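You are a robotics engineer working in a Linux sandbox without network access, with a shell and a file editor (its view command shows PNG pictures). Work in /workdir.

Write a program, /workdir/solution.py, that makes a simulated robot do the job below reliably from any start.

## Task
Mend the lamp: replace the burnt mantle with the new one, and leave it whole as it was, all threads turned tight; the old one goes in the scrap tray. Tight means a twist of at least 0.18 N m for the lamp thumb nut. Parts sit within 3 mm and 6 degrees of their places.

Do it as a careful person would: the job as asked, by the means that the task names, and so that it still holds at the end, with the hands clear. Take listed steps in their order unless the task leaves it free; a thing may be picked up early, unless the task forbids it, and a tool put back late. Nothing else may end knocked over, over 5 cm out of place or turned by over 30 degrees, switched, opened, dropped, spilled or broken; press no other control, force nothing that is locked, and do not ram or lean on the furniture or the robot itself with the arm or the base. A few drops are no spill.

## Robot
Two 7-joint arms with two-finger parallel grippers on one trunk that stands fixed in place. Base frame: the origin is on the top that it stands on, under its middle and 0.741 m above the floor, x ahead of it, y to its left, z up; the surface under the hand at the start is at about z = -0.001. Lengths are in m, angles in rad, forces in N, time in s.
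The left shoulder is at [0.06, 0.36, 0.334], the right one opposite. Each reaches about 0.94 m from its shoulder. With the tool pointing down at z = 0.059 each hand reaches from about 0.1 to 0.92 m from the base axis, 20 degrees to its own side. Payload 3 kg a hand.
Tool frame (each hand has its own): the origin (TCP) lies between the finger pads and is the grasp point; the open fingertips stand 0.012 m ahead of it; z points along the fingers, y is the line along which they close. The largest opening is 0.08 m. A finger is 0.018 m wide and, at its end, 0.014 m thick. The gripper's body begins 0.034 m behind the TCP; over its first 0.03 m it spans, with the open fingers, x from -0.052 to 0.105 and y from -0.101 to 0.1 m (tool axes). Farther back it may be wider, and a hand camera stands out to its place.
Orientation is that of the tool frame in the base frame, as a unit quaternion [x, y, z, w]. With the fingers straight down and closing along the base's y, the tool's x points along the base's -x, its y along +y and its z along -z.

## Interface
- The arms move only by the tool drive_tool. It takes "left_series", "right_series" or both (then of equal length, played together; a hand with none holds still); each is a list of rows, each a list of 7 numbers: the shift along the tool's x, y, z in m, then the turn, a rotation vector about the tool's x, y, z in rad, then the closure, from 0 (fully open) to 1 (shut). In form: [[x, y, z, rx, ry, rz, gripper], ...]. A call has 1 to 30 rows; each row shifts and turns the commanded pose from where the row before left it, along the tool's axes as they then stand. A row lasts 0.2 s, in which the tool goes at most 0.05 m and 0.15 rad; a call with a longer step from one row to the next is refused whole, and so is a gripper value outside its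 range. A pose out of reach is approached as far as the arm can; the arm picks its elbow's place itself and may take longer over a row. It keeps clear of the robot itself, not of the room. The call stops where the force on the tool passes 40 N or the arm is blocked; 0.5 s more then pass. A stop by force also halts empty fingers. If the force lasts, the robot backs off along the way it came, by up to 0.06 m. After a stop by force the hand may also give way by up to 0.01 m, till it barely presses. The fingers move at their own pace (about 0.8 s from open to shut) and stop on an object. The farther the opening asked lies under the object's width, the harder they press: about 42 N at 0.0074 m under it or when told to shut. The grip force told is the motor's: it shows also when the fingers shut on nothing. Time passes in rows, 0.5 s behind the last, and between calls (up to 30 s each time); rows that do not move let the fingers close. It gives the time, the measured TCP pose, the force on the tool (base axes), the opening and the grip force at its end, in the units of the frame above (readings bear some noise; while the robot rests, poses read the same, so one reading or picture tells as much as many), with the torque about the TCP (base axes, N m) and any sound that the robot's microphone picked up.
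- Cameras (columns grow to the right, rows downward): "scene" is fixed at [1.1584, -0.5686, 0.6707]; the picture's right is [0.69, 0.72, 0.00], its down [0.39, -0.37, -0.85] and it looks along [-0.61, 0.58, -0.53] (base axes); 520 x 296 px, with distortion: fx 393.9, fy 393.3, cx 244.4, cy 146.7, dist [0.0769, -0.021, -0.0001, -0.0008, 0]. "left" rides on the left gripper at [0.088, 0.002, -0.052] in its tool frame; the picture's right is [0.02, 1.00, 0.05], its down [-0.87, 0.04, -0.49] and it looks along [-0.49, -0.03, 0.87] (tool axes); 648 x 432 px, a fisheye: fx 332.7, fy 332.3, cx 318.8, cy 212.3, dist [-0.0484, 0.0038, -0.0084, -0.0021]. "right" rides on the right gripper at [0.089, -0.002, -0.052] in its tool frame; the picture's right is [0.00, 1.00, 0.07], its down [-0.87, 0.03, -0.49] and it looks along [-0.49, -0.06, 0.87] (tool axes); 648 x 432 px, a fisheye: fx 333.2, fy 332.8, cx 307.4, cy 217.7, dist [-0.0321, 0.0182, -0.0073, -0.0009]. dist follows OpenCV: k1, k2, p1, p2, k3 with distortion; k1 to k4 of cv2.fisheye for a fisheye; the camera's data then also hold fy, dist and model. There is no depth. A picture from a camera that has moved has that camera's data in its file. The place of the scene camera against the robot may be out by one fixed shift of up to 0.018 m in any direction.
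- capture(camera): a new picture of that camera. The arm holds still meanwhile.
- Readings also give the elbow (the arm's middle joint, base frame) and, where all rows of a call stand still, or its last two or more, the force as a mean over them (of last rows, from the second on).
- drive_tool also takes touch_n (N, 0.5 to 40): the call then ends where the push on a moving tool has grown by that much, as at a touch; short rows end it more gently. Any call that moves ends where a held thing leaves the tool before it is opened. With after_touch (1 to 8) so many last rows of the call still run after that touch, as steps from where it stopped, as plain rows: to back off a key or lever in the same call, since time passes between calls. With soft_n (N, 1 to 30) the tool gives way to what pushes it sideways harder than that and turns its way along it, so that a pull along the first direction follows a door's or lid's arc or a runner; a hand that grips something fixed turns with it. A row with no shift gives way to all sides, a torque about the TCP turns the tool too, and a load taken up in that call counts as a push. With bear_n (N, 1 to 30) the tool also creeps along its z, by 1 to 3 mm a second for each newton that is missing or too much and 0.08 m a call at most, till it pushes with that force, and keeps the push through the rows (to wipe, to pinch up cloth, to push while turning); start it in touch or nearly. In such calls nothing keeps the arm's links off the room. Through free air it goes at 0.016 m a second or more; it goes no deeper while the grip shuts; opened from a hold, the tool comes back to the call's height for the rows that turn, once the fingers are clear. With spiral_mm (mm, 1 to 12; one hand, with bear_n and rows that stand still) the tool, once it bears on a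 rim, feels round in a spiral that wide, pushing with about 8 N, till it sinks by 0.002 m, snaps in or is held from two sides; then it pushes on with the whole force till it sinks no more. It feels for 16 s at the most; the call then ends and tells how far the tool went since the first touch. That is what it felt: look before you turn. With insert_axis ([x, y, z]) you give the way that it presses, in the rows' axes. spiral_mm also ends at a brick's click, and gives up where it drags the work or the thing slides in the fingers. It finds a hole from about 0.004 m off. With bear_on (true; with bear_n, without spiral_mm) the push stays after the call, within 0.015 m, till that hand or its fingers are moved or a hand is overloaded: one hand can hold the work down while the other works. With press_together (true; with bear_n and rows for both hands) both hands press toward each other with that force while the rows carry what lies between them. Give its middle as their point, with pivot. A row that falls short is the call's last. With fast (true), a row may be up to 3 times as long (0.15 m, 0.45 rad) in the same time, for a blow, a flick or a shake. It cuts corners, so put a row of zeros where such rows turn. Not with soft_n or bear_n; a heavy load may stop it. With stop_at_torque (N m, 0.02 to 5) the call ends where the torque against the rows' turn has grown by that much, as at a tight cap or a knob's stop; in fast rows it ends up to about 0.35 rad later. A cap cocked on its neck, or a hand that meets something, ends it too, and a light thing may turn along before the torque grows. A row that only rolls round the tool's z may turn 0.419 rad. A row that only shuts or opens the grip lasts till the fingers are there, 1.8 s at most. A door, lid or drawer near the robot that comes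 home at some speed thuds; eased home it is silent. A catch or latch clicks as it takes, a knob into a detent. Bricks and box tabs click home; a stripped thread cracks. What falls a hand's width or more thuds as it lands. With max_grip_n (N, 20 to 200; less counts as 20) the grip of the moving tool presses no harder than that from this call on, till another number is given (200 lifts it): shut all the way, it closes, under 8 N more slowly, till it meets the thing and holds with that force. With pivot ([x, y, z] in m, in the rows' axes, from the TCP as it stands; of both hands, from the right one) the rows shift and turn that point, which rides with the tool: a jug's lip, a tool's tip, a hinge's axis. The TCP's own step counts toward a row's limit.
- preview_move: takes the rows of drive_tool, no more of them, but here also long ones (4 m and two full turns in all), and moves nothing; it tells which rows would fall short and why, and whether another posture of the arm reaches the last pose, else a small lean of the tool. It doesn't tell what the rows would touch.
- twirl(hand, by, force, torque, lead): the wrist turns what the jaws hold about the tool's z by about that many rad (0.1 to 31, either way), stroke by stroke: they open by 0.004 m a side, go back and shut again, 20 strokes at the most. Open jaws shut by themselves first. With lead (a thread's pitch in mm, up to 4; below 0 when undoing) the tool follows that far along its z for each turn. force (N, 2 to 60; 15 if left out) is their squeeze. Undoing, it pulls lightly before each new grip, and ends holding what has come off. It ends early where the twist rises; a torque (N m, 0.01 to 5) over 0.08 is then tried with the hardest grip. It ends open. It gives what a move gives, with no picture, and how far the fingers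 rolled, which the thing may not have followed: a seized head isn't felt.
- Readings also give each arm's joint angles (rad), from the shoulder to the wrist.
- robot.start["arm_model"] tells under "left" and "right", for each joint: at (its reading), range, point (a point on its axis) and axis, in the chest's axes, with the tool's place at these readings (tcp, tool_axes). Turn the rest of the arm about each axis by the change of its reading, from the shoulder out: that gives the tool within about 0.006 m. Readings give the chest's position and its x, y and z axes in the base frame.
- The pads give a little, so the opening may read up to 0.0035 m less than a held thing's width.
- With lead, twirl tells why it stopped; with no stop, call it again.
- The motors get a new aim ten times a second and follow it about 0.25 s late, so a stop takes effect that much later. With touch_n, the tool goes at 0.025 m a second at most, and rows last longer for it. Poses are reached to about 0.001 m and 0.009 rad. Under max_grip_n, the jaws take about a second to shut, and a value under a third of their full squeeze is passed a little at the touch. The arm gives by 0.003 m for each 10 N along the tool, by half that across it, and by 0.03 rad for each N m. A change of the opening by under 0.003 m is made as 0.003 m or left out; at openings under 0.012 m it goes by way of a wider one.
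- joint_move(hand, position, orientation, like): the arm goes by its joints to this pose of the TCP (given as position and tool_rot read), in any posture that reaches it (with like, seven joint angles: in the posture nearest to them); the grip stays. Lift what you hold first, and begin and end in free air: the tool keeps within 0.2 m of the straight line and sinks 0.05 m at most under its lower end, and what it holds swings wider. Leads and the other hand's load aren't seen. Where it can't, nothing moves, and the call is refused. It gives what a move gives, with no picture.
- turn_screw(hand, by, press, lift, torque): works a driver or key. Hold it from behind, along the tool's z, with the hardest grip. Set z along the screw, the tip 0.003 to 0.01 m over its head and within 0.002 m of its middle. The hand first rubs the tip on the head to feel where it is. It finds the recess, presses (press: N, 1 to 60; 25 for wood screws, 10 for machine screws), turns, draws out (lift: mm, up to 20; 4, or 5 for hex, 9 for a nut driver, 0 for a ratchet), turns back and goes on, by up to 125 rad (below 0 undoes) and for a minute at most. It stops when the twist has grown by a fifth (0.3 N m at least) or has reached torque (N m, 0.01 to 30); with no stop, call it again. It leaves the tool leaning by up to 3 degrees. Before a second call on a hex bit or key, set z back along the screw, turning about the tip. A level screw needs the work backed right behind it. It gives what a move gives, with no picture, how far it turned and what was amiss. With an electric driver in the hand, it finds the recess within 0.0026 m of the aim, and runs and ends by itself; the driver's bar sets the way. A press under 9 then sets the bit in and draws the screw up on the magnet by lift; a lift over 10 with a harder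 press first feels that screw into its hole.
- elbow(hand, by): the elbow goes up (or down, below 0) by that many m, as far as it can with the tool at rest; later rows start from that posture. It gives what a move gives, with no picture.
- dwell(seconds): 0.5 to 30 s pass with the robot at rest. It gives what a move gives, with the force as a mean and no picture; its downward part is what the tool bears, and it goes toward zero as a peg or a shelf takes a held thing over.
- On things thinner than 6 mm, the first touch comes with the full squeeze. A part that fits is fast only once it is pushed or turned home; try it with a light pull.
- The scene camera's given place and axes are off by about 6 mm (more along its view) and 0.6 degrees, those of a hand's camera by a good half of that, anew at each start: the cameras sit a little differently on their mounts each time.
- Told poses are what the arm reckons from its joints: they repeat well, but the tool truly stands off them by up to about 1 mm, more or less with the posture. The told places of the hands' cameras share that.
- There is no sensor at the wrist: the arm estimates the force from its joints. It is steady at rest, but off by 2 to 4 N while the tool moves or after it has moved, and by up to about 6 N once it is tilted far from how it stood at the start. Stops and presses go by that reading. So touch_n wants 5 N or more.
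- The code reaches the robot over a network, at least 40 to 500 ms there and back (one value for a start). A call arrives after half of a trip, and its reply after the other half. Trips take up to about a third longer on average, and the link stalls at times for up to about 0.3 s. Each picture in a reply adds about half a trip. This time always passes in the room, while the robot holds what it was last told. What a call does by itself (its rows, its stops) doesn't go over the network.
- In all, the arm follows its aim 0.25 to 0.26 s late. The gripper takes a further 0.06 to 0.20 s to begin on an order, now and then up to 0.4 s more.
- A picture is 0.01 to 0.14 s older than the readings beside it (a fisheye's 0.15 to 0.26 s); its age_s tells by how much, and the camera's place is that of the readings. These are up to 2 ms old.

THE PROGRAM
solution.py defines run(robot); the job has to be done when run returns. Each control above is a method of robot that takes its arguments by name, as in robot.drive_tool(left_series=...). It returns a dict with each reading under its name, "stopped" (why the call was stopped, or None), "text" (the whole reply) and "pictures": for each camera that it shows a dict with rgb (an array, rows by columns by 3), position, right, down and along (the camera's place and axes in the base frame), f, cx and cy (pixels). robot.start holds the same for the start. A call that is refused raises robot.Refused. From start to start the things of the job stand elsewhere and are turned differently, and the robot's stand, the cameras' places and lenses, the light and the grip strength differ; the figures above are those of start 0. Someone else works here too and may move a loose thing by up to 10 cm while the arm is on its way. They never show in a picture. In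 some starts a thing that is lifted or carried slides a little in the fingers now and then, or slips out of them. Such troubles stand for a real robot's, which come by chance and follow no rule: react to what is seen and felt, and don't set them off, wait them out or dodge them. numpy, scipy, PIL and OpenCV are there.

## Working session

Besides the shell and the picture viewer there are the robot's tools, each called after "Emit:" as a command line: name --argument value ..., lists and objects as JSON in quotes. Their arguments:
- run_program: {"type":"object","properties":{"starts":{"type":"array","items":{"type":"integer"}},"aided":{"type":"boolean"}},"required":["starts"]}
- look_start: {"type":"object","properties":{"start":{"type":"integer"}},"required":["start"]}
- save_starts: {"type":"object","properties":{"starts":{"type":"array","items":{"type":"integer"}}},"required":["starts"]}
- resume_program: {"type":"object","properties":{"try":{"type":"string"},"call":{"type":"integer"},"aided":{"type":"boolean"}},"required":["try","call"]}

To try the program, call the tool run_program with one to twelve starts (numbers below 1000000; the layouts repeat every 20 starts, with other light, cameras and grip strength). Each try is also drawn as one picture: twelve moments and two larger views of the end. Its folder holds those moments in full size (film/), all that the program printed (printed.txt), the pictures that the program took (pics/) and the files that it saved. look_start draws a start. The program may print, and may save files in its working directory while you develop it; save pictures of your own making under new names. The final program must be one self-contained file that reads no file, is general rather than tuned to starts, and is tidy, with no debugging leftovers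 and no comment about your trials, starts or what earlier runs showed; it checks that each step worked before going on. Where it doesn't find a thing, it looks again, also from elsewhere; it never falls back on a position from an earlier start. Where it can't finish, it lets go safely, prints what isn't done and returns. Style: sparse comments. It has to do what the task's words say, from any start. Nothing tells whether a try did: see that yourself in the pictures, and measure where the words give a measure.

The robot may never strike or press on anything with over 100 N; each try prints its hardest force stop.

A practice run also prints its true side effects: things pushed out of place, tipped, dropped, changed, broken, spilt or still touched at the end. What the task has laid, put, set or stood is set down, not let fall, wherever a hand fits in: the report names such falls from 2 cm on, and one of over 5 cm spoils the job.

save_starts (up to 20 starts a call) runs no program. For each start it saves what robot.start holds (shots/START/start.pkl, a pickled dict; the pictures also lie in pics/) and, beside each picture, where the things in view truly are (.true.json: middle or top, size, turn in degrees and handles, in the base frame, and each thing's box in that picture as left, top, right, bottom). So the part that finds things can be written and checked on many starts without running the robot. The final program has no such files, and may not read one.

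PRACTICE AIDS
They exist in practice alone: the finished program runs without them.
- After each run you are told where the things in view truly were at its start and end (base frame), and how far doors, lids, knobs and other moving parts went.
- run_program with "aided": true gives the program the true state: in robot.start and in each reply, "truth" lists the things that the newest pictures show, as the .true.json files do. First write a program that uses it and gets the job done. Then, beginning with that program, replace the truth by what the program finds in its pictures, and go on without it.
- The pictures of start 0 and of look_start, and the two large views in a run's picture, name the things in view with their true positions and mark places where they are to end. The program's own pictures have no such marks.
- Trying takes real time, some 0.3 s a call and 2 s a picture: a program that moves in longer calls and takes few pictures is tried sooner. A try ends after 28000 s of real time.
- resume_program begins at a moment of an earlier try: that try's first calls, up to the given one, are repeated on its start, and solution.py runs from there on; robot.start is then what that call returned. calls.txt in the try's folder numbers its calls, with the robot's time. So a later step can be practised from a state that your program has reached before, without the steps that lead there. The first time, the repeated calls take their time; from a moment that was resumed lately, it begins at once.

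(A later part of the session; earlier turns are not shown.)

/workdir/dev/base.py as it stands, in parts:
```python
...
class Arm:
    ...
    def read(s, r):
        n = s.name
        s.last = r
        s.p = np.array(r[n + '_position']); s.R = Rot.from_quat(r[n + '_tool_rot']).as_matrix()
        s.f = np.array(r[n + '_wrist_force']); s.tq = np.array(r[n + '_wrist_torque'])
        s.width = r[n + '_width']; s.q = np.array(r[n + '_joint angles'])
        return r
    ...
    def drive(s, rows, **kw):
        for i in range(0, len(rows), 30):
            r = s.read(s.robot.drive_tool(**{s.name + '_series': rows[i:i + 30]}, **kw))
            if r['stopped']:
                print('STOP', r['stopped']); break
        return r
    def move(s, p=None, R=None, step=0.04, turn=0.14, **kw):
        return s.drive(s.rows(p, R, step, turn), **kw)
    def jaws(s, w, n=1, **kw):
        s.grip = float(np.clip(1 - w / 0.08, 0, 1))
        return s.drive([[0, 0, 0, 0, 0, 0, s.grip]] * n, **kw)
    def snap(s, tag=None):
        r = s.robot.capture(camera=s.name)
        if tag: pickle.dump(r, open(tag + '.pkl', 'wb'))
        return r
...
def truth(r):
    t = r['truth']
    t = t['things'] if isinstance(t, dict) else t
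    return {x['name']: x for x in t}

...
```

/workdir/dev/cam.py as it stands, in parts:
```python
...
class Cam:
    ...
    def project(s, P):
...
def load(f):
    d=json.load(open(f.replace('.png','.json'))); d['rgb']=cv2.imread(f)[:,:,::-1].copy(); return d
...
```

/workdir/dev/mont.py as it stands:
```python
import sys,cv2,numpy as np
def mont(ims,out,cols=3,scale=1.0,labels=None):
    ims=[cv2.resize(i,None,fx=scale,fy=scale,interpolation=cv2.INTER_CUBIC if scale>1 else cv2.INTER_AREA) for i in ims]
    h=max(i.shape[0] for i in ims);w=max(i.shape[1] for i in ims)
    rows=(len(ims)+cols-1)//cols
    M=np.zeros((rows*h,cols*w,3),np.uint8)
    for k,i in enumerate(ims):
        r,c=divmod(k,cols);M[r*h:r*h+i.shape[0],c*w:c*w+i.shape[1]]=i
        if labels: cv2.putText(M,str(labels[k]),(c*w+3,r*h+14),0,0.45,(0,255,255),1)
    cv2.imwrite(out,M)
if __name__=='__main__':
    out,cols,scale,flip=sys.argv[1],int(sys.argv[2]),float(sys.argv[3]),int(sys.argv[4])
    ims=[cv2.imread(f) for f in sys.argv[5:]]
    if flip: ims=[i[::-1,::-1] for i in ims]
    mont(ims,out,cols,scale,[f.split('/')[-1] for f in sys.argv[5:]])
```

Emit:
resume_program --try "008_start0" --call 173 --aided true

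```text
start 0: the program ran to its end; ended at 618 s after 56 calls; force stops 0; side effects: the hand isn't clear of pl nut; picture: runs/009_start0/film.png
truly, at the start (base frame, m): paraffin lamp middle [0.543, 0.052, 0.09], turned 66.0 degrees; new mantle middle [0.633, -0.098, 0.019], turned -12.0 degrees; lamp globe middle [0.54, 0.045, 0.111], turned 66.0 degrees; lamp hood middle [0.54, 0.045, 0.156], turned 66.0 degrees; lamp thumb nut middle [0.54, 0.045, 0.179], turned 66.0 degrees; burnt mantle middle [0.54, 0.045, 0.112], turned 66.0 degrees; scrap top [0.836, 0.051, 0.002], turned -8.0 degrees; leaflet middle [0.518, 0.32, 0.141], turned 0.0 degrees
truly, at the end (base frame, m): paraffin lamp middle [0.553, 0.058, 0.09], turned 49.0 degrees; new mantle middle [0.548, 0.052, 0.112], turned -31.0 degrees; lamp globe middle [0.548, 0.052, 0.111], turned 33.0 degrees; lamp hood middle [0.548, 0.053, 0.156], turned 31.0 degrees; lamp thumb nut middle [0.548, 0.052, 0.179], turned 152.0 degrees; burnt mantle middle [0.802, 0.038, 0.023], turned 3.0 degrees; scrap top [0.832, 0.052, 0.002], turned -9.0 degrees; leaflet middle [0.518, 0.32, 0.141], turned 0.0 degrees; scrap tray middle [0.832, 0.052, 0.012], turned -9.0 degrees
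05 0.0247 42.2 -193.0 66.0  []
f 577.4 0.1839 yaw 154.0 19.2 0.21 0.0245 41.7 -196.0 66.0  []
f 578.4 0.1839 yaw 150.6 18.7 0.11 0.0245 42.1 -199.0 66.0  []
f 579.5 0.1839 yaw 147.3 18.5 0.2 0.0245 42.0 -203.0 66.0  []
f 580.5 0.1839 yaw 143.7 20.9 0.15 0.0245 41.4 -206.0 66.0  []
f 581.6 0.1839 yaw 140.5 20.9 0.35 0.0245 42.2 -209.0 66.0  []
f 582.6 0.1839 yaw 137.1 21.9 0.27 0.0245 41.8 -213.0 66.0  []
f 583.6 0.1839 yaw 133.7 22.0 0.45 0.0245 42.1 -216.0 66.0  []
f 584.6 0.1839 yaw 130.1 19.9 0.14 0.0245 41.5 -220.0 66.0  []
f 585.7 0.1839 yaw 126.6 18.8 0.36 0.0245 42.2 -223.0 66.0  []
f 586.7 0.1839 yaw 123.4 21.0 0.31 0.0245 41.5 -227.0 66.0  []
f 587.7 0.1839 yaw 119.9 20.7 0.29 0.0245 41.8 -230.0 66.0  []
f 588.9 0.1839 yaw 116.4 19.4 0.47 0.0245 42.4 -234.0 66.0  []
f 589.9 0.1837 yaw 112.7 19.2 0.37 0.0245 41.7 -237.0 66.0  []
f 591.0 0.1837 yaw 109.4 20.0 0.18 0.0245 42.5 -240.0 65.0  []
f 592.0 0.1836 yaw 106.3 19.9 0.14 0.0245 41.9 -243.0 65.0  []
f 593.0 0.1836 yaw 102.8 21.0 0.17 0.0245 41.5 114.0 65.0  []
f 594.0 0.1836 yaw 99.3 19.2 0.22 0.0245 41.3 110.0 65.0  []
f 595.0 0.1836 yaw 96.2 19.4 0.37 0.0245 42.0 107.0 65.0  []
f 596.1 0.1836 yaw 92.8 20.1 0.54 0.0247 41.9 105.0 65.0  []
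f 597.1 0.1837 yaw 89.1 20.1 0.55 0.0247 42.0 102.0 64.0  []
f 598.2 0.1837 yaw 86.1 20.6 0.65 0.0249 41.9 103.0 63.0  []
f 599.2 0.1837 yaw 82.8 19.8 0.8 0.0251 41.8 103.0 63.0  []
f 600.2 0.1836 yaw 79.0 20.6 0.65 0.0251 41.8 103.0 61.0  []
f 601.3 0.1836 yaw 75.6 18.9 0.52 0.0253 42.4 102.0 61.0  []
f 602.3 0.1837 yaw 71.8 17.8 0.41 0.0253 42.0 103.0 60.0  []
f 603.3 0.1838 yaw 68.9 24.0 0.54 0.0251 41.9 103.0 60.0  []
f 604.3 0.1838 yaw 64.9 20.5 0.2 0.0251 41.5 103.0 59.0  []
f 605.4 0.1837 yaw 61.6 19.9 0.37 0.0249 41.9 103.0 58.0  []
f 606.4 0.1837 yaw 58.3 19.2 0.37 0.0247 42.3 103.0 57.0  []
f 607.4 0.1835 yaw 54.8 19.4 0.46 0.0247 42.2 103.0 56.0  []
f 608.4 0.1837 yaw 51.4 18.9 0.49 0.0247 42.1 103.0 54.0  []
f 609.5 0.1837 yaw 48.8 19.7 0.71 0.0247 42.1 103.0 54.0  []
f 610.5 0.1836 yaw 45.3 20.1 0.67 0.0249 41.6 102.0 54.0  []
f 611.5 0.1837 yaw 41.5 20.1 0.59 0.0251 41.6 103.0 52.0  []
f 612.5 0.1839 yaw 37.9 20.9 0.61 0.0251 41.4 102.0 52.0  []
f 613.6 0.1839 yaw 34.3 21.8 0.64 0.0253 41.9 103.0 51.0  []
f 614.6 0.1837 yaw 30.7 16.4 0.54 0.0253 41.9 103.0 49.0  []
f 615.6 0.1837 yaw 27.2 21.8 0.18 0.0251 41.7 103.0 49.0  []
f 616.7 0.1836 yaw 23.9 20.3 0.57 0.0247 42.2 103.0 49.0  []
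open 618.3 0.1835 yaw 23.9 0.4 0.14 0.0355 0.1 103.0 49.0  []
```

```bash
cd /workdir; grep -v ^STOP runs/009_start0/printed.txt | head -30 | cut -c1-200
```

```text
fwd  555.1 0.1861 yaw -74.3 2.0 0.03 0.0251 19.4 -219.0 66.0  []
fwd  563.1 0.1855 yaw -74.5 -1.0 0.29 0.0249 20.8 -94.0 66.0  []
fwd  569.8 0.1846 yaw 66.5 0.2 0.06 0.0253 19.9 -188.0 66.0  []
shut 573.5 0.1849 yaw 160.9 0.0 0.06 0.0247 42.4 -188.0 66.0  []
bear 575.3 0.1843 yaw 160.9 19.4 0.14 0.0247 42.2 -189.0 66.0  []
f 576.4 0.184 yaw 157.3 19.0 0.05 0.0247 42.2 -193.0 66.0  []
f 577.4 0.1839 yaw 154.0 19.2 0.21 0.0245 41.7 -196.0 66.0  []
f 578.4 0.1839 yaw 150.6 18.7 0.11 0.0245 42.1 -199.0 66.0  []
f 579.5 0.1839 yaw 147.3 18.5 0.2 0.0245 42.0 -203.0 66.0  []
f 580.5 0.1839 yaw 143.7 20.9 0.15 0.0245 41.4 -206.0 66.0  []
f 581.6 0.1839 yaw 140.5 20.9 0.35 0.0245 42.2 -209.0 66.0  []
f 582.6 0.1839 yaw 137.1 21.9 0.27 0.0245 41.8 -213.0 66.0  []
f 583.6 0.1839 yaw 133.7 22.0 0.45 0.0245 42.1 -216.0 66.0  []
f 584.6 0.1839 yaw 130.1 19.9 0.14 0.0245 41.5 -220.0 66.0  []
f 585.7 0.1839 yaw 126.6 18.8 0.36 0.0245 42.2 -223.0 66.0  []
f 586.7 0.1839 yaw 123.4 21.0 0.31 0.0245 41.5 -227.0 66.0  []
f 587.7 0.1839 yaw 119.9 20.7 0.29 0.0245 41.8 -230.0 66.0  []
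f 588.9 0.1839 yaw 116.4 19.4 0.47 0.0245 42.4 -234.0 66.0  []
f 589.9 0.1837 yaw 112.7 19.2 0.37 0.0245 41.7 -237.0 66.0  []
f 591.0 0.1837 yaw 109.4 20.0 0.18 0.0245 42.5 -240.0 65.0  []
f 592.0 0.1836 yaw 106.3 19.9 0.14 0.0245 41.9 -243.0 65.0  []
f 593.0 0.1836 yaw 102.8 21.0 0.17 0.0245 41.5 114.0 65.0  []
f 594.0 0.1836 yaw 99.3 19.2 0.22 0.0245 41.3 110.0 65.0  []
f 595.0 0.1836 yaw 96.2 19.4 0.37 0.0245 42.0 107.0 65.0  []
f 596.1 0.1836 yaw 92.8 20.1 0.54 0.0247 41.9 105.0 65.0  []
f 597.1 0.1837 yaw 89.1 20.1 0.55 0.0247 42.0 102.0 64.0  []
f 598.2 0.1837 yaw 86.1 20.6 0.65 0.0249 41.9 103.0 63.0  []
f 599.2 0.1837 yaw 82.8 19.8 0.8 0.0251 41.8 103.0 63.0  []
f 600.2 0.1836 yaw 79.0 20.6 0.65 0.0251 41.8 103.0 61.0  []
f 601.3 0.1836 yaw 75.6 18.9 0.52 0.0253 42.4 102.0 61.0  []
```

```bash
cd /workdir; cat dev/base.py > solution.py; cat >> solution.py <<'E'

def run(robot):
    a = Arm(robot, 'right')
    def line(tag,r):
        T=truth(r); print(tag,a.p[2],'yaw %.1f'%np.degrees(np.arctan2(-a.R[1,0],-a.R[0,0])),a.f[2],a.tq[2],(T['lamp thumb nut']['yaw']-T['paraffin lamp']['yaw'])%360,T['paraffin lamp']['yaw'],T['lamp hood']['yaw'],T['lamp hood']['centre'][:2],(r['stopped'] or '')[:40], *[l[:100] for l in r['text'].split('\n') if not l.startswith(('left','right','chest','t:'))])
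    for n in (10,10,6):
        r=a.jaws(0,max_grip_n=20)
        r=a.drive([[0,0,0.00115*0.41/6.283,0,0,0.41,1]]*n); line('fwd ',r)
        r=a.jaws(0.036)
        r=a.drive([[0,0,0,0,0,-0.41,0.55]]*n)
    a.move([0.5397,0.0446,0.1875])
    r=a.jaws(0,max_grip_n=200); line('shut',r)
    r=a.drive([[0,0,0,0,0,0,1]]*6,bear_n=15); line('bear',r)
    for k in range(40):
        r=a.drive([[0,0,0,0,0,0.012,1]]*2,bear_n=15); line('f',r)
    a.snap()
    r=a.jaws(0.036); line('open',r)
E
```

```text
(no output)
```

Emit:
resume_program --try "008_start0" --call 173 --aided true

```text
start 0: the program ran to its end; ended at 621 s after 57 calls; force stops 0; side effects: the hand isn't clear of pl nut; picture: runs/010_start0/film.png
truly, at the start (base frame, m): paraffin lamp middle [0.543, 0.052, 0.09], turned 66.0 degrees; new mantle middle [0.633, -0.098, 0.019], turned -12.0 degrees; lamp globe middle [0.54, 0.045, 0.111], turned 66.0 degrees; lamp hood middle [0.54, 0.045, 0.156], turned 66.0 degrees; lamp thumb nut middle [0.54, 0.045, 0.179], turned 66.0 degrees; burnt mantle middle [0.54, 0.045, 0.112], turned 66.0 degrees; scrap top [0.836, 0.051, 0.002], turned -8.0 degrees; leaflet middle [0.518, 0.32, 0.141], turned 0.0 degrees
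truly, at the end (base frame, m): paraffin lamp middle [0.543, 0.055, 0.09], turned 62.0 degrees; new mantle middle [0.539, 0.048, 0.112], turned -17.0 degrees; lamp globe middle [0.54, 0.047, 0.111], turned 62.0 degrees; lamp hood middle [0.539, 0.047, 0.156], turned 62.0 degrees; lamp thumb nut middle [0.539, 0.048, 0.179], turned 156.0 degrees; burnt mantle middle [0.802, 0.038, 0.023], turned 3.0 degrees; scrap top [0.832, 0.052, 0.002], turned -9.0 degrees; leaflet middle [0.518, 0.32, 0.141], turned 0.0 degrees; scrap tray middle [0.832, 0.052, 0.012], turned -9.0 degrees
.8 -0.07 125.0 66.0 66.0 [0.54, 0.044] 
f 0.1877 yaw 159.3 14.5 0.09 124.0 66.0 66.0 [0.54, 0.044] 
f 0.1875 yaw 158.2 17.2 0.2 123.0 66.0 66.0 [0.541, 0.045] 
f 0.1873 yaw 156.6 14.5 0.14 122.0 66.0 66.0 [0.54, 0.044] 
f 0.1872 yaw 155.0 13.5 0.22 121.0 66.0 66.0 [0.54, 0.044] 
f 0.187 yaw 153.9 14.8 0.34 120.0 66.0 66.0 [0.54, 0.044] 
f 0.1868 yaw 152.3 14.9 0.3 120.0 66.0 66.0 [0.54, 0.045] 
f 0.1866 yaw 151.4 15.0 0.09 120.0 66.0 66.0 [0.54, 0.045] 
f 0.186 yaw 149.7 15.4 0.2 119.0 66.0 66.0 [0.54, 0.045] 
f 0.1858 yaw 148.4 12.8 0.23 119.0 66.0 66.0 [0.54, 0.045] 
f 0.1856 yaw 147.2 14.7 0.21 119.0 66.0 66.0 [0.54, 0.045] 
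f 0.1855 yaw 145.6 13.5 0.15 119.0 66.0 66.0 [0.54, 0.045] 
f 0.1855 yaw 144.4 15.3 0.1 119.0 66.0 66.0 [0.54, 0.045] 
f 0.1855 yaw 143.1 15.0 0.05 119.0 66.0 66.0 [0.54, 0.045] 
f 0.1855 yaw 141.4 15.5 0.16 118.0 66.0 66.0 [0.54, 0.045] 
f 0.1855 yaw 140.0 13.2 0.13 117.0 66.0 65.0 [0.54, 0.045] 
f 0.1855 yaw 138.9 15.0 0.13 116.0 66.0 65.0 [0.54, 0.045] 
f 0.1855 yaw 137.3 14.2 0.26 115.0 66.0 65.0 [0.54, 0.045] 
f 0.1855 yaw 135.9 16.0 0.18 114.0 66.0 65.0 [0.54, 0.045] 
f 0.1855 yaw 135.1 14.7 0.26 113.0 66.0 65.0 [0.54, 0.045] 
f 0.1855 yaw 133.6 15.9 0.3 112.0 65.0 65.0 [0.54, 0.045] 
f 0.1855 yaw 131.8 16.4 0.34 111.0 65.0 65.0 [0.54, 0.045] 
f 0.1855 yaw 130.6 15.6 0.42 110.0 65.0 65.0 [0.54, 0.045] 
f 0.1855 yaw 129.4 15.0 0.3 109.0 65.0 65.0 [0.54, 0.045] 
f 0.1855 yaw 128.0 13.8 0.35 107.0 65.0 65.0 [0.54, 0.045] 
f 0.1855 yaw 126.7 14.4 0.39 106.0 65.0 65.0 [0.54, 0.045] 
f 0.1855 yaw 125.3 14.7 0.36 105.0 65.0 65.0 [0.54, 0.045] 
f 0.1855 yaw 123.9 16.0 0.38 104.0 65.0 65.0 [0.54, 0.045] 
f 0.1855 yaw 122.6 14.5 0.46 103.0 65.0 65.0 [0.54, 0.045] 
f 0.1855 yaw 121.4 14.1 0.42 102.0 65.0 64.0 [0.539, 0.046] 
f 0.1857 yaw 119.9 14.0 0.55 102.0 64.0 64.0 [0.539, 0.046] 
f 0.1857 yaw 118.8 15.0 0.37 101.0 64.0 63.0 [0.539, 0.046] 
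f 0.1857 yaw 117.4 13.8 0.59 100.0 64.0 63.0 [0.539, 0.046] 
f 0.1857 yaw 116.0 16.4 0.53 100.0 63.0 63.0 [0.539, 0.047] 
f 0.1857 yaw 114.7 16.0 0.51 99.0 63.0 63.0 [0.539, 0.047] 
f 0.1857 yaw 113.3 15.6 0.64 98.0 63.0 63.0 [0.539, 0.047] 
f 0.1857 yaw 112.2 14.8 0.72 97.0 63.0 63.0 [0.539, 0.047] 
f 0.1857 yaw 110.8 14.4 0.57 96.0 63.0 63.0 [0.539, 0.047] 
f 0.1857 yaw 109.1 15.0 0.7 95.0 63.0 63.0 [0.539, 0.047] 
f 0.1853 yaw 107.5 15.7 0.47 94.0 63.0 62.0 [0.539, 0.047] 
f 0.1853 yaw 106.5 16.6 0.59 93.0 63.0 62.0 [0.539, 0.047] 
open 0.1852 yaw 106.5 -0.2 0.16 94.0 62.0 62.0 [0.539, 0.047]
```

```bash
cd /workdir/dev; cat > util.py <<'E'
import json,pickle,numpy as np,cv2
from mont import mont
def start(s):
    T={}
    for c in ['scene','left','right']:
        for t in json.load(open(f'/workdir/shots/{s}/pics/000_{c}.true.json'))['things']: T[t['name']]=t
    return pickle.load(open(f'/workdir/shots/{s}/start.pkl','rb')),T
def poly(im,cam,P,col=(0,255,255),closed=True,k=1):
    P=np.array(P,float); n=len(P)
    for i in range(n if closed else n-1):
        uv=(cam.project(np.linspace(P[i],P[(i+1)%n],12))+.5)*k-.5
        cv2.polylines(im,[np.round(np.clip(uv,-5000,5000)*16).astype(np.int32)],False,col,1,cv2.LINE_AA,4)
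def circ(c,r,n=24):
    a=np.linspace(0,2*np.pi,n,endpoint=False); return np.array(c)+r*np.c_[np.cos(a),np.sin(a),0*a]
E
python3 - <<'E'
from util import *; from cam import *
ims=[]
for s,c in [(4,'scene'),(2,'scene'),(19,'right'),(39,'scene'),(30,'scene'),(40,'scene')]:
    d,T=start(s); cam=Cam(d['pictures'][c]); k=1.7 if c=='scene' else 1.16; im=cv2.resize(cam.rgb[:,:,::-1],None,fx=k,fy=k,interpolation=cv2.INTER_CUBIC)
    L=T['leaflet'];W=L['size'][0];y=np.radians(L['yaw']);u=np.array([np.cos(y),np.sin(y),0]);v=np.array([-np.sin(y),np.cos(y),0]);Z=np.array([0,0,1])
    f=np.array([*L['centre'][:2],L['foot_top_z'][0]])-0.229*W*v
    t=f+0.631*W*Z+0.30*W*v; b=f+0.458*W*v
    poly(im,cam,[f-u*W/2,f+u*W/2,t+u*W/2,t-u*W/2],k=k); poly(im,cam,[f-u*W*.4,f+u*W*.4,b+u*W*.4,b-u*W*.4],k=k)
    for z,r in((0,.05),(0.1,.04),(0.3,.025),(0.5,.025)): poly(im,cam,circ([0,0,z],r),(0,255,0),k=k)
    for y in(-.36,.36):
        poly(im,cam,circ([0.06,y,0],0.1),(0,255,0),k=k);poly(im,cam,circ([0.06,y,0.14],0.06),(0,255,0),k=k)
    ims.append(im)
mont(ims,'../v/a.png',2)
E
```

```text
(no output)
```

View /workdir/v/a.png

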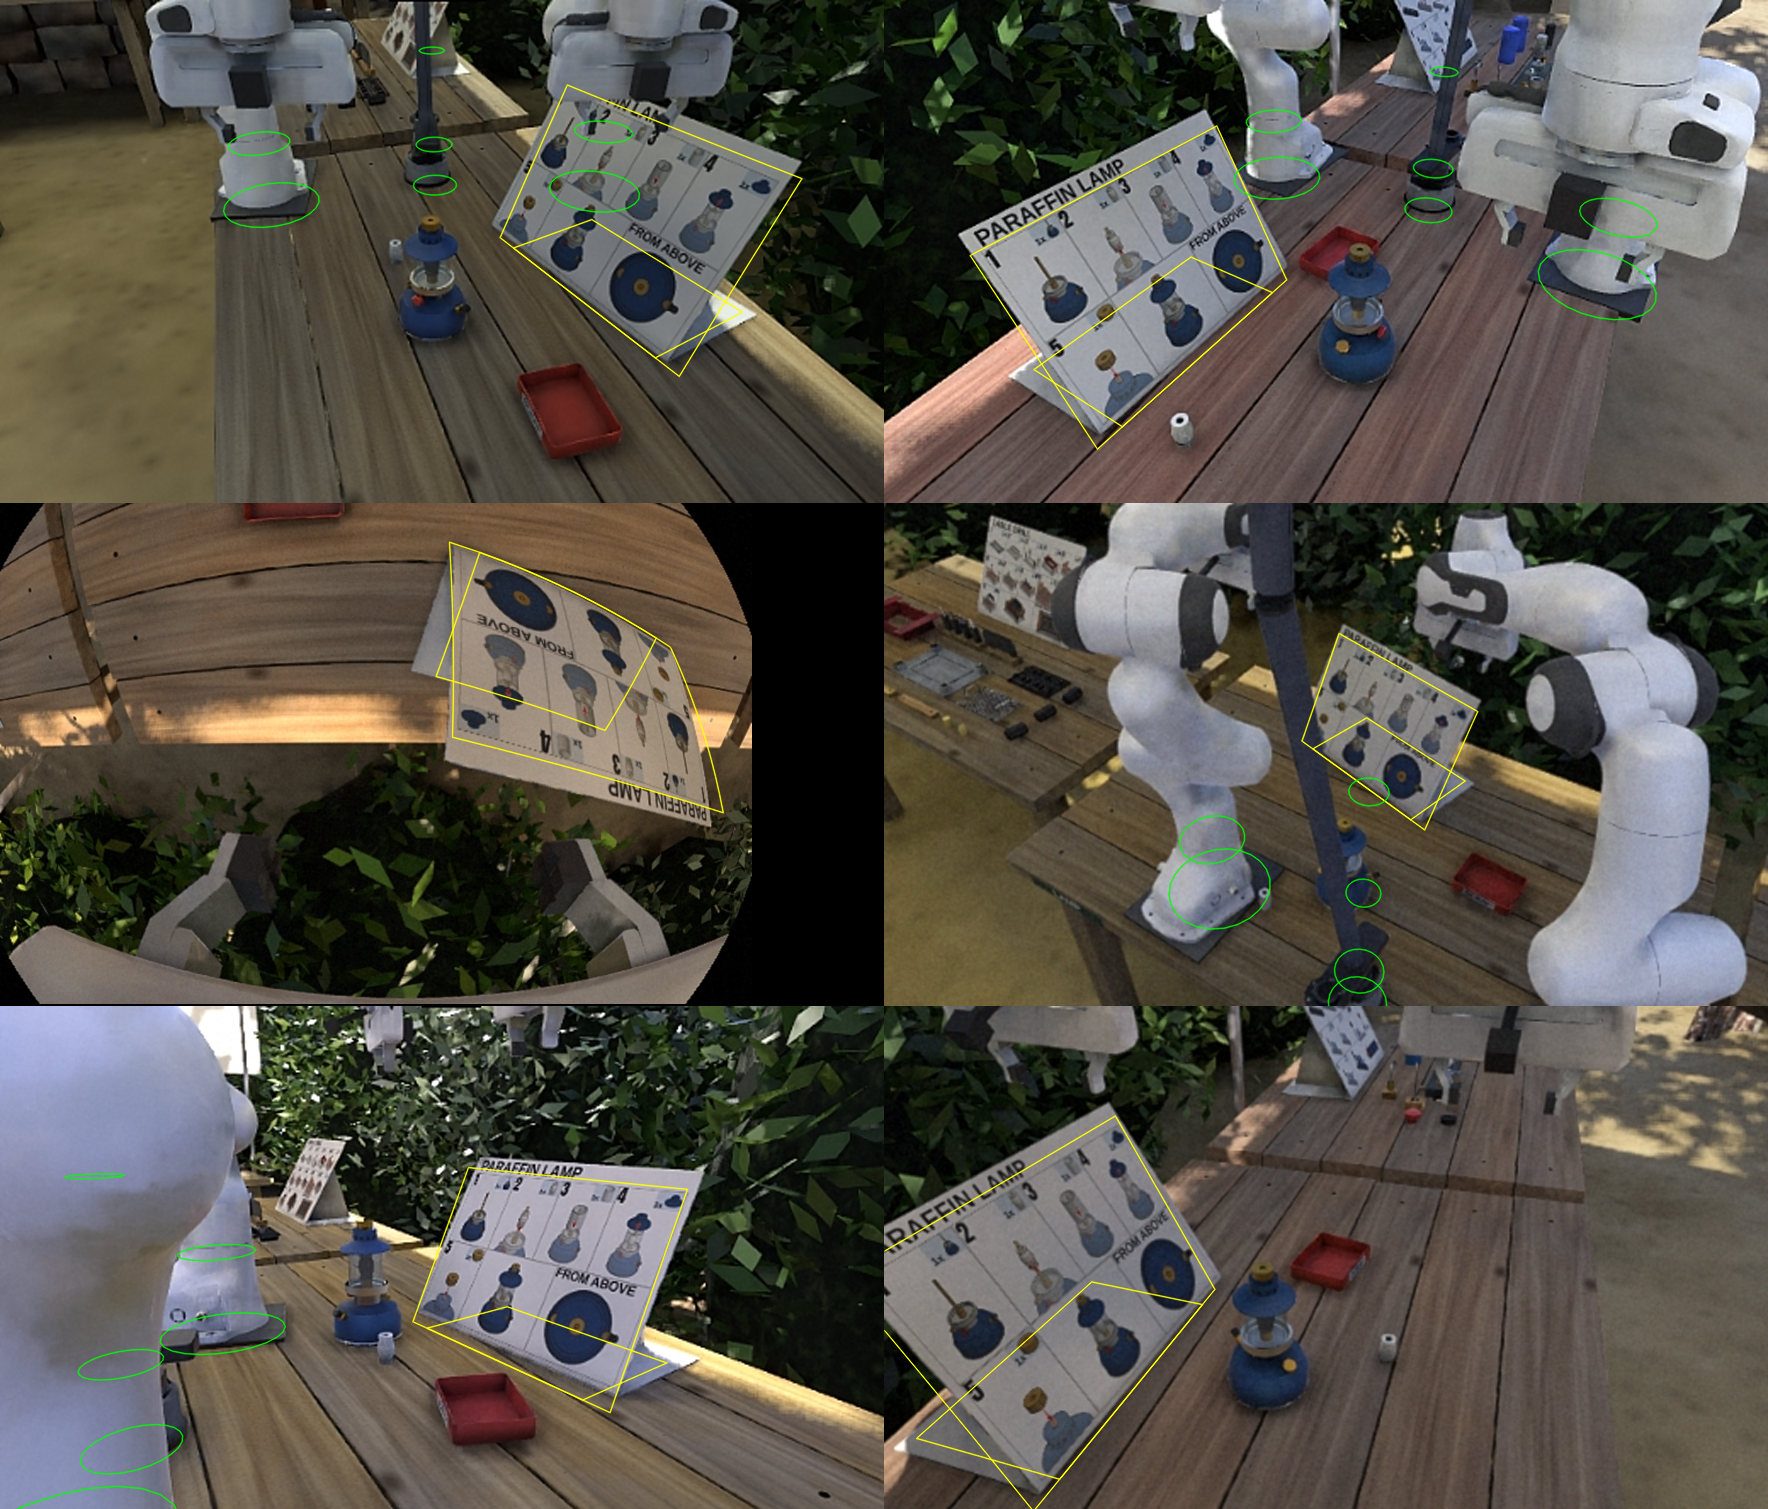

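```bash
cd /workdir/dev; cat > p0_head.py <<'E'
"""Replace the burnt mantle of a paraffin lamp."""

import itertools
from collections import namedtuple

import cv2
import numpy as np
from scipy import ndimage
from scipy.optimize import least_squares
from scipy.spatial.transform import Rotation

UP = np.array([0.0, 0.0, 1.0])
DOWNWARD = np.diag([-1.0, 1.0, -1.0])
OPENING = 0.08
FINGERTIP = 0.012
SLANT = np.pi / 4


class Failed(Exception):
    """A step cannot be completed."""


def spin(vector):
    return Rotation.from_rotvec(vector).as_matrix()


def spin_of(matrix):
    return Rotation.from_matrix(matrix).as_rotvec()


def norm(v):
    return np.linalg.norm(v, axis=-1)


def unit(v):
    v = np.asarray(v, float)
    return v / (norm(v)[..., None] + 1e-12)


def wrap(angle):
    return (angle + np.pi) % (2 * np.pi) - np.pi


def heading(angle):
    angle = np.asarray(angle, float)
    return np.stack([np.cos(angle), np.sin(angle), 0 * angle], -1)


def at_height(point, z):
    return np.array([point[0], point[1], z])

E
cat > p1_motion.py <<'E'

# ---------------------------------------------------------------- motion

class Pose:
    """A tool pose. The yaw is not wrapped, so it also tells how the wrist is wound."""

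    def __init__(self, p, yaw, lean=0.0):
        self.p = np.array(p, float)
        self.yaw = float(yaw)
        self.lean = np.array([0.0, lean, 0.0] if np.isscalar(lean) else lean, float)
        self.R = spin(self.yaw * UP) @ DOWNWARD @ spin(self.lean)

    @classmethod
    def of(cls, p, R, near):
        yaw = near + wrap(np.arctan2(-R[0, 1], R[1, 1]) - near)
        return cls(p, yaw, spin_of((spin(yaw * UP) @ DOWNWARD).T @ R))

    def shifted(self, by):
        return Pose(self.p + by, self.yaw, self.lean)

    def raised(self, by):
        return self.shifted(by * UP)

    def toward(self, other, t):
        return Pose(self.p + t * (other.p - self.p), self.yaw + t * (other.yaw - self.yaw),
                    self.lean + t * (other.lean - self.lean))

    def line_to(self, other, step=0.04, turn=0.14):
        angle = abs(other.yaw - self.yaw) + norm(other.lean - self.lean)
        n = int(np.ceil(max(1, norm(other.p - self.p) / step, angle / turn)))
        return [self.toward(other, (i + 1) / n) for i in range(n)]


class Post(namedtuple("Post", "foot radius top")):
    """An upright cylinder to keep clear of."""

    def distance(self, points):
        side = norm(points[..., :2] - np.asarray(self.foot)[:2]) - self.radius
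        over = points[..., 2] - self.top
        return np.hypot(side.clip(0), over.clip(0)) + np.maximum(side, over).clip(max=0)


class Block(namedtuple("Block", "middle axes half")):
    """A box to keep clear of."""

    def distance(self, points):
        out = np.abs((points - self.middle) @ self.axes) - self.half
        return norm(out.clip(0)) + out.max(-1).clip(max=0)


class Balls(namedtuple("Balls", "middles radii")):
    """Spheres to keep clear of."""

    def distance(self, points):
        return (norm(points[..., None, :] - self.middles) - self.radii).min(-1)


def clearance(middles, radii, obstacles):
    gap = np.ones(middles.shape[:-2])
    for obstacle in obstacles:
        gap = np.minimum(gap, (obstacle.distance(middles) - radii).min(-1))
    return gap


class Kinematics:
    """Postures of one arm, for many tool poses at once."""

    HAND = np.array(
        [[0, y, z, 0.025] for y in np.linspace(-0.08, 0.08, 7) for z in (-0.055, -0.085)]
        + [[0, y, z, 0.013] for y in (-0.05, 0, 0.05) for z in (0, -0.02)]
        + [[0.09, 0, -0.055, 0.022], [0.055, 0, -0.07, 0.015], [-0.035, 0, -0.06, 0.025],
           [0, 0, -0.13, 0.047], [0, 0, -0.19, 0.05], [0, 0, -0.24, 0.05],
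           [-0.01, -0.06, -0.125, 0.035], [-0.01, 0.06, -0.125, 0.035]])
    LINKS = np.array([0.06, 0.065, 0.085, 0.08, 0.07, 0.07, 0.085, 0.075, 0.07])

    def __init__(self, start, hand):
        model = start["arm_model"][hand]
        chest, axes = np.array(start["chest position"]), np.array(start["chest axes"])
        self.at = np.array(model["at"])
        self.low, self.high = np.array(model["range"]).T
        self.points = np.array(model["point"]) @ axes + chest
        self.axes = unit(np.array(model["axis"]) @ axes)
        self.tcp = np.array(model["tcp"]) @ axes + chest
        self.tool = spin(spin_of((np.array(model["tool_axes"]) @ axes).T))
        self.shoulder = self.points[0]

    def forward(self, q):
        R, t = np.tile(np.eye(3), (len(q), 1, 1)), np.zeros((len(q), 3))
        points, axes = [], []
        for point, axis, angle in zip(self.points, self.axes, (q - self.at).T):
            points.append(R @ point + t)
            axes.append(R @ axis)
            K = np.cross(np.eye(3), axis)
            angle = angle[:, None, None]
            R = R @ (np.eye(3) + np.sin(angle) * K + (1 - np.cos(angle)) * (K @ K))
            t = points[-1] - R @ point
        return np.stack(points, 1), np.stack(axes, 1), R @ self.tcp + t, R @ self.tool

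    def approach(self, q, p, R, rounds=2):
        """Move the postures q toward the poses; gives them with what is left to go."""
        for i in range(rounds + 1):
            points, axes, tcp, tool = self.forward(q)
            error = np.hstack([p - tcp, 0.2 * spin_of(R @ tool.transpose(0, 2, 1))])
            if i == rounds:
                return q, norm(error)
            Jt = np.concatenate([np.cross(axes, tcp[:, None] - points), 0.2 * axes], 2)
            J = Jt.transpose(0, 2, 1)
            rest = -0.05 * q * np.eye(7)[2]
            wanted = error[..., None] - J @ rest[..., None]
            change = rest + (Jt @ np.linalg.solve(J @ Jt + 1e-4 * np.eye(6), wanted))[..., 0]
            change /= np.maximum(1, np.abs(change).max(1, keepdims=True) / 0.3)
            q = np.clip(q + change, self.low, self.high)

    def follow(self, q, origin, goals, steps=16):
        """The postures in which straight moves from origin to each goal end."""
        q = np.tile(q, (len(goals), 1))
        p = np.array([g.p for g in goals]) - origin.p
        yaw = np.array([[g.yaw] for g in goals]) - origin.yaw
        lean = np.array([g.lean for g in goals]) - origin.lean
        for t in [*np.linspace(0, 1, steps + 1)[1:], 1, 1, 1]:
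            R = spin((origin.yaw + t * yaw) * UP) @ DOWNWARD @ spin(origin.lean + t * lean)
            q, miss = self.approach(q, origin.p + t * p, R)
        return q, miss

    def strain(self, q):
        """Grows near joint limits, a stretched elbow and a straight wrist."""
        margin = np.minimum(q - self.low, self.high - q)
        return (((0.45 - margin).clip(0) / 0.25) ** 2).sum(1) \
            + ((1.2 - np.abs(q[:, 3])).clip(0) / 0.5) ** 2 \
            + ((0.6 - q[:, 5]).clip(0) / 0.5) ** 2 + 0.2 * q[:, 2] ** 2

    def body(self, q):
        """Spheres that cover the hand and the links."""
        points, _, tcp, tool = self.forward(q)
        shoulder, elbow, wrist = points[:, 0], points[:, 3], points[:, 5]
        links = [(wrist + points[:, 6]) / 2]
        links += [wrist + t * (elbow - wrist) for t in (0, 0.2, 0.4, 0.6, 0.8, 1)]
        links += [elbow + t * (shoulder - elbow) for t in (0.3, 0.6)]
        hand = tcp[:, None] + self.HAND[:, :3] @ tool.transpose(0, 2, 1)
        return (np.concatenate([hand, np.stack(links, 1)], 1),
                np.concatenate([self.HAND[:, 3], self.LINKS]))

E
cat > t_reach.py <<'E'
exec(open('p0_head.py').read()+open('p1_motion.py').read())
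from util import *
import time
def obst(T):
    L=T['leaflet'];W=L['size'][0];y=np.radians(L['yaw']);u=heading(y);v=heading(y+np.pi/2);z0=L['foot_top_z'][0]
    f=at_height(L['centre'],z0)-0.229*W*v; w=0.866*UP+0.5*v
    return [Block(f+0.365*W*w,np.array([u,w,np.cross(u,w)]).T,np.array([W/2,0.365*W,0.003])),Post([0,0],0.022,0.9),Post([0,0],0.05,0.12)]+[Post([0.06,y],0.075,0.4) for y in(-.36,.36)]
np.set_printoptions(precision=2,suppress=True,linewidth=200)
for s in range(20):
    d,T=start(s); O=obst(T); c=np.array(T['lamp hood']['centre']); lamp=[Post(c,0.07,0.1),Post(c,0.01,0.21)]
    for h in('left','right'):
        K=Kinematics(d,h); o=Pose(d[h+'_position'],0); out=''; t0=time.time()
        for name,p,tilts,zs,ob in(('top',c,[0],(0.17,0.26),O),('sl',c,[SLANT],(0.125,0.29),O),('man',T['new mantle']['centre'],[SLANT],(0.03,0.15),O+lamp),('tray',T['scrap']['top'],[SLANT],(0.035,0.12),O+lamp)):
            yaws=np.arange(-5,5.5,0.2); cost=0;cl=1
            for z in zs[::-1]:
                q,miss=K.follow(K.at,o,[Pose(at_height(p,z),y,tilts[0]) for y in yaws])
                g=clearance(*K.body(q),ob); cl=np.minimum(cl,g)
                cost=np.maximum(cost,K.strain(q)+miss/0.001+((0.05-g).clip(0)/0.025)**2)
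            i=cost.argmin(); ok=yaws[cost<max(1.5,cost[i]+1)]
            out+=f' | {name} {cost[i]:5.1f} y{yaws[i]:4.1f} n{len(ok):2d} c{cl[i]*100:3.0f}'
        print(f'{s:2d}',h[0],out)
print(time.time()-t0)
E
python3 t_reach.py
```

```text
 0 l  | top   9.0 y 1.0 n29 c -2 | sl  10.0 y-3.0 n10 c -3 | man   7.8 y-2.0 n 3 c -2 | tray   7.5 y 1.8 n 6 c -2
 0 r  | top  11.4 y-0.8 n28 c -3 | sl   9.5 y 1.2 n 3 c -2 | man   7.9 y 0.8 n 6 c -2 | tray   8.0 y 3.2 n 3 c -2
 1 l  | top   9.2 y 0.6 n30 c -3 | sl  10.2 y-3.2 n10 c -3 | man   8.1 y 0.2 n 2 c -2 | tray  10.7 y-3.8 n 9 c -3
 1 r  | top   6.9 y 3.8 n26 c -2 | sl   7.9 y 3.2 n10 c -2 | man   7.9 y 0.2 n 5 c -2 | tray   9.1 y-1.2 n15 c -2
 2 l  | top   6.4 y-2.8 n28 c -1 | sl   7.4 y-3.0 n10 c -2 | man   8.3 y-2.2 n 3 c -2 | tray  11.1 y-3.6 n10 c -3
 2 r  | top  11.1 y-0.6 n28 c -3 | sl   9.4 y 0.6 n 3 c -2 | man   7.9 y 2.0 n 2 c -2 | tray   9.3 y-1.6 n10 c -3
 3 l  | top   6.7 y-4.0 n30 c -1 | sl   7.7 y-3.4 n10 c -2 | man   7.9 y-0.4 n 6 c -2 | tray   9.6 y 1.2 n 5 c -3
 3 r  | top   6.3 y 4.0 n27 c -1 | sl   7.3 y 3.4 n10 c -2 | man   7.8 y-0.4 n 3 c -2 | tray   9.1 y-1.2 n 7 c -2
 4 l  | top   9.3 y 0.8 n30 c -3 | sl  10.2 y-3.2 n 9 c -3 | man  11.9 y 0.0 n27 c -4 | tray   7.8 y-1.4 n 2 c -2
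 4 r  | top   8.5 y-0.8 n27 c -2 | sl   9.5 y 3.2 n 9 c -3 | man   9.7 y 3.4 n 9 c -3 | tray   7.3 y-1.4 n 2 c -2
 5 l  | top  12.7 y 0.8 n30 c -4 | sl   9.1 y-1.6 n 2 c -2 | man   8.3 y-2.4 n 1 c -2 | tray   7.5 y-1.8 n 3 c -2
 5 r  | top   8.6 y 3.4 n26 c -2 | sl   9.6 y 3.0 n 9 c -3 | man  10.6 y 2.8 n10 c -3 | tray   7.4 y 2.6 n 3 c -2
 6 l  | top   5.8 y 0.8 n30 c -1 | sl   6.7 y-3.4 n11 c -1 | man   7.8 y 0.6 n 3 c -2 | tray  10.1 y 1.2 n 5 c -3
 6 r  | top   6.6 y 4.0 n26 c -1 | sl   7.6 y 3.4 n 9 c -2 | man   7.9 y-0.4 n 4 c -2 | tray   9.1 y-1.0 n10 c -2
 7 l  | top  11.1 y 0.8 n30 c -3 | sl   9.3 y-0.4 n 5 c -2 | man   7.9 y-0.4 n 6 c -2 | tray  11.2 y-3.6 n11 c -3
 7 r  | top   7.5 y 3.6 n27 c -2 | sl   8.5 y 3.0 n10 c -2 | man   8.1 y 2.0 n 3 c -2 | tray   9.9 y 3.4 n 9 c -3
 8 l  | top   9.7 y 0.6 n30 c -3 | sl  10.3 y 5.2 n12 c -3 | man   7.9 y 0.0 n 2 c -2 | tray   9.7 y-3.8 n10 c -3
 8 r  | top   5.8 y 2.8 n27 c -1 | sl   6.7 y 3.2 n11 c -1 | man  10.9 y 0.6 n 6 c -3 | tray   9.2 y-1.4 n11 c -2
 9 l  | top  12.6 y 0.8 n29 c -4 | sl   9.1 y 0.2 n 2 c -2 | man   7.9 y 0.4 n 4 c -2 | tray  11.0 y-3.6 n 9 c -3
 9 r  | top  11.2 y-1.0 n28 c -3 | sl   9.3 y 0.2 n 3 c -2 | man   8.0 y 2.4 n 2 c -2 | tray   9.5 y 3.6 n 9 c -3
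10 l  | top  66.3 y 2.4 n 1 c -4 | sl   6.0 y 0.2 n12 c -1 | man  10.1 y-2.6 n 5 c -3 | tray  11.8 y-1.0 n23 c -4
10 r  | top  12.5 y-5.0 n30 c -4 | sl   9.2 y 2.0 n 2 c -2 | man  11.5 y 1.2 n 5 c -3 | tray  10.6 y 3.4 n 9 c -3
11 l  | top  11.8 y 0.6 n30 c -4 | sl   9.3 y-1.4 n 3 c -2 | man  11.7 y 5.4 n14 c -4 | tray   8.2 y-1.8 n 2 c -2
11 r  | top   6.7 y 3.6 n26 c -1 | sl   7.7 y 3.0 n10 c -2 | man  10.8 y 0.8 n 6 c -3 | tray   7.9 y 3.2 n 1 c -2
12 l  | top   9.2 y 0.8 n30 c -3 | sl  10.2 y-3.2 n10 c -3 | man   8.2 y 1.0 n 1 c -2 | tray  11.2 y-3.8 n 9 c -3
12 r  | top   7.3 y-0.8 n26 c -2 | sl   8.4 y 3.2 n10 c -2 | man   8.1 y 1.6 n 2 c -2 | tray   9.1 y-1.0 n16 c -2
13 l  | top   8.7 y 0.8 n28 c -2 | sl   9.7 y-3.2 n 9 c -3 | man  10.5 y-3.4 n10 c -3 | tray   7.7 y 1.0 n 3 c -2
13 r  | top   9.2 y-0.8 n28 c -3 | sl  10.2 y 3.2 n 9 c -3 | man  11.3 y 3.6 n17 c -3 | tray   7.5 y-1.6 n 6 c -2
14 l  | top  12.3 y 0.8 n29 c -4 | sl   9.2 y-1.4 n 2 c -2 | man   7.9 y 5.4 n 8 c -2 | tray   7.4 y-2.2 n 3 c -2
14 r  | top  10.6 y-1.0 n27 c -3 | sl   9.4 y 0.6 n 4 c -2 | man  10.4 y 3.2 n 9 c -3 | tray   8.9 y 3.6 n 1 c -2
15 l  | top  10.6 y-3.6 n26 c -3 | sl   9.5 y-0.4 n 4 c -2 | man   7.8 y-0.2 n 4 c -2 | tray   7.6 y 1.4 n 2 c -2
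15 r  | top  12.6 y 3.6 n27 c -4 | sl   9.1 y-0.4 n 2 c -2 | man  11.9 y 1.6 n28 c -4 | tray   7.7 y-2.0 n 7 c -2
16 l  | top  12.6 y-4.0 n30 c -4 | sl  10.0 y 0.4 n 3 c -3 | man   8.0 y 4.8 n 4 c -2 | tray   7.7 y-1.8 n 1 c -2
16 r  | top   7.8 y 3.6 n27 c -2 | sl   8.9 y 3.0 n10 c -2 | man   9.7 y 3.0 n10 c -3 | tray   9.0 y 3.2 n 3 c -2
17 l  | top  11.3 y-3.8 n30 c -3 | sl   9.1 y 0.8 n 2 c -2 | man   7.9 y-1.8 n 3 c -2 | tray  14.6 y-2.6 n 1 c -4
17 r  | top  11.9 y 3.6 n27 c -4 | sl   9.3 y-0.2 n 2 c -2 | man  10.7 y 3.0 n 9 c -3 | tray  35.1 y 3.4 n 1 c -4
18 l  | top  10.7 y 0.8 n30 c -3 | sl   9.4 y 5.4 n 8 c -2 | man   9.6 y-1.2 n 5 c -3 | tray   7.5 y-1.8 n 3 c -2
18 r  | top   7.0 y 3.6 n27 c -2 | sl   8.0 y 3.0 n10 c -2 | man   9.4 y-0.6 n17 c -2 | tray   7.6 y-1.2 n 5 c -2
19 l  | top  46.1 y 1.8 n 2 c -4 | sl   6.0 y-0.4 n12 c -1 | man  17.0 y-1.4 n 1 c -3 | tray  11.0 y-1.0 n 6 c -3
19 r  | top   6.9 y 0.6 n31 c -2 | sl   8.0 y 3.8 n10 c -2 | man  12.0 y-0.4 n 8 c -4 | tray   9.3 y-1.8 n10 c -3
0.37029480934143066
```

```bash
cd /workdir/dev; sed -i 's/        links += \[elbow + t \* (shoulder - elbow) for t in (0.3, 0.6)\]/        links.append(elbow + 0.25 * (shoulder - elbow))/; s/0.085, 0.075, 0.07\])/0.07, 0.085, 0.07])/; s/LINKS = np.array(\[0.06, 0.065, 0.085, 0.08, 0.07, 0.07, /LINKS = np.array([0.055, 0.07, 0.08, 0.075, 0.065, 0.065, /' p1_motion.py; grep -n "LINKS =" p1_motion.py; python3 t_reach.py
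```

```text
74:    LINKS = np.array([0.055, 0.07, 0.08, 0.075, 0.065, 0.065, 0.07, 0.085, 0.07])Traceback (most recent call last):
  File "/workdir/dev/t_reach.py", line 17, in <module>
    g=clearance(*K.body(q),ob); cl=np.minimum(cl,g)
  File "<string>", line 112, in clearance
ValueError: operands could not be broadcast together with shapes (53,36) (37,) 
```

```bash
cd /workdir/dev; sed -n 66,128p p1_motion.py
```

```text
    """Postures of one arm, for many tool poses at once."""

    HAND = np.array(
        [[0, y, z, 0.025] for y in np.linspace(-0.08, 0.08, 7) for z in (-0.055, -0.085)]
        + [[0, y, z, 0.013] for y in (-0.05, 0, 0.05) for z in (0, -0.02)]
        + [[0.09, 0, -0.055, 0.022], [0.055, 0, -0.07, 0.015], [-0.035, 0, -0.06, 0.025],
           [0, 0, -0.13, 0.047], [0, 0, -0.19, 0.05], [0, 0, -0.24, 0.05],
           [-0.01, -0.06, -0.125, 0.035], [-0.01, 0.06, -0.125, 0.035]])
    LINKS = np.array([0.055, 0.07, 0.08, 0.075, 0.065, 0.065, 0.07, 0.085, 0.07])

    def __init__(self, start, hand):
        model = start["arm_model"][hand]
        chest, axes = np.array(start["chest position"]), np.array(start["chest axes"])
        self.at = np.array(model["at"])
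        self.low, self.high = np.array(model["range"]).T
        self.points = np.array(model["point"]) @ axes + chest
        self.axes = unit(np.array(model["axis"]) @ axes)
        self.tcp = np.array(model["tcp"]) @ axes + chest
        self.tool = spin(spin_of((np.array(model["tool_axes"]) @ axes).T))
        self.shoulder = self.points[0]

    def forward(self, q):
        R, t = np.tile(np.eye(3), (len(q), 1, 1)), np.zeros((len(q), 3))
        points, axes = [], []
        for point, axis, angle in zip(self.points, self.axes, (q - self.at).T):
            points.append(R @ point + t)
            axes.append(R @ axis)
            K = np.cross(np.eye(3), axis)
            angle = angle[:, None, None]
            R = R @ (np.eye(3) + np.sin(angle) * K + (1 - np.cos(angle)) * (K @ K))
            t = points[-1] - R @ point
        return np.stack(points, 1), np.stack(axes, 1), R @ self.tcp + t, R @ self.tool

    def approach(self, q, p, R, rounds=2):
        """Move the postures q toward the poses; gives them with what is left to go."""
        for i in range(rounds + 1):
            points, axes, tcp, tool = self.forward(q)
            error = np.hstack([p - tcp, 0.2 * spin_of(R @ tool.transpose(0, 2, 1))])
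            if i == rounds:
                return q, norm(error)
            Jt = np.concatenate([np.cross(axes, tcp[:, None] - points), 0.2 * axes], 2)
            J = Jt.transpose(0, 2, 1)
            rest = -0.05 * q * np.eye(7)[2]
            wanted = error[..., None] - J @ rest[..., None]
            change = rest + (Jt @ np.linalg.solve(J @ Jt + 1e-4 * np.eye(6), wanted))[..., 0]
            change /= np.maximum(1, np.abs(change).max(1, keepdims=True) / 0.3)
            q = np.clip(q + change, self.low, self.high)

    def follow(self, q, origin, goals, steps=16):
        """The postures in which straight moves from origin to each goal end."""
        q = np.tile(q, (len(goals), 1))
        p = np.array([g.p for g in goals]) - origin.p
        yaw = np.array([[g.yaw] for g in goals]) - origin.yaw
        lean = np.array([g.lean for g in goals]) - origin.lean
        for t in [*np.linspace(0, 1, steps + 1)[1:], 1, 1, 1]:
            R = spin((origin.yaw + t * yaw) * UP) @ DOWNWARD @ spin(origin.lean + t * lean)
            q, miss = self.approach(q, origin.p + t * p, R)
        return q, miss

    def strain(self, q):
        """Grows near joint limits, a stretched elbow and a straight wrist."""
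        margin = np.minimum(q - self.low, self.high - q)
        return (((0.45 - margin).clip(0) / 0.25) ** 2).sum(1) \
```

```bash
cd /workdir/dev; sed -n 128,150p p1_motion.py; python3 - <<'E'
exec(open('p0_head.py').read()+open('p1_motion.py').read())
print(len(Kinematics.HAND),len(Kinematics.LINKS))
E
```

```text
        return (((0.45 - margin).clip(0) / 0.25) ** 2).sum(1) \
            + ((1.2 - np.abs(q[:, 3])).clip(0) / 0.5) ** 2 \
            + ((0.6 - q[:, 5]).clip(0) / 0.5) ** 2 + 0.2 * q[:, 2] ** 2

    def body(self, q):
        """Spheres that cover the hand and the links."""
        points, _, tcp, tool = self.forward(q)
        shoulder, elbow, wrist = points[:, 0], points[:, 3], points[:, 5]
        links = [(wrist + points[:, 6]) / 2]
        links += [wrist + t * (elbow - wrist) for t in (0, 0.2, 0.4, 0.6, 0.8, 1)]
        links.append(elbow + 0.25 * (shoulder - elbow))
        hand = tcp[:, None] + self.HAND[:, :3] @ tool.transpose(0, 2, 1)
        return (np.concatenate([hand, np.stack(links, 1)], 1),
                np.concatenate([self.HAND[:, 3], self.LINKS]))

28 9
```

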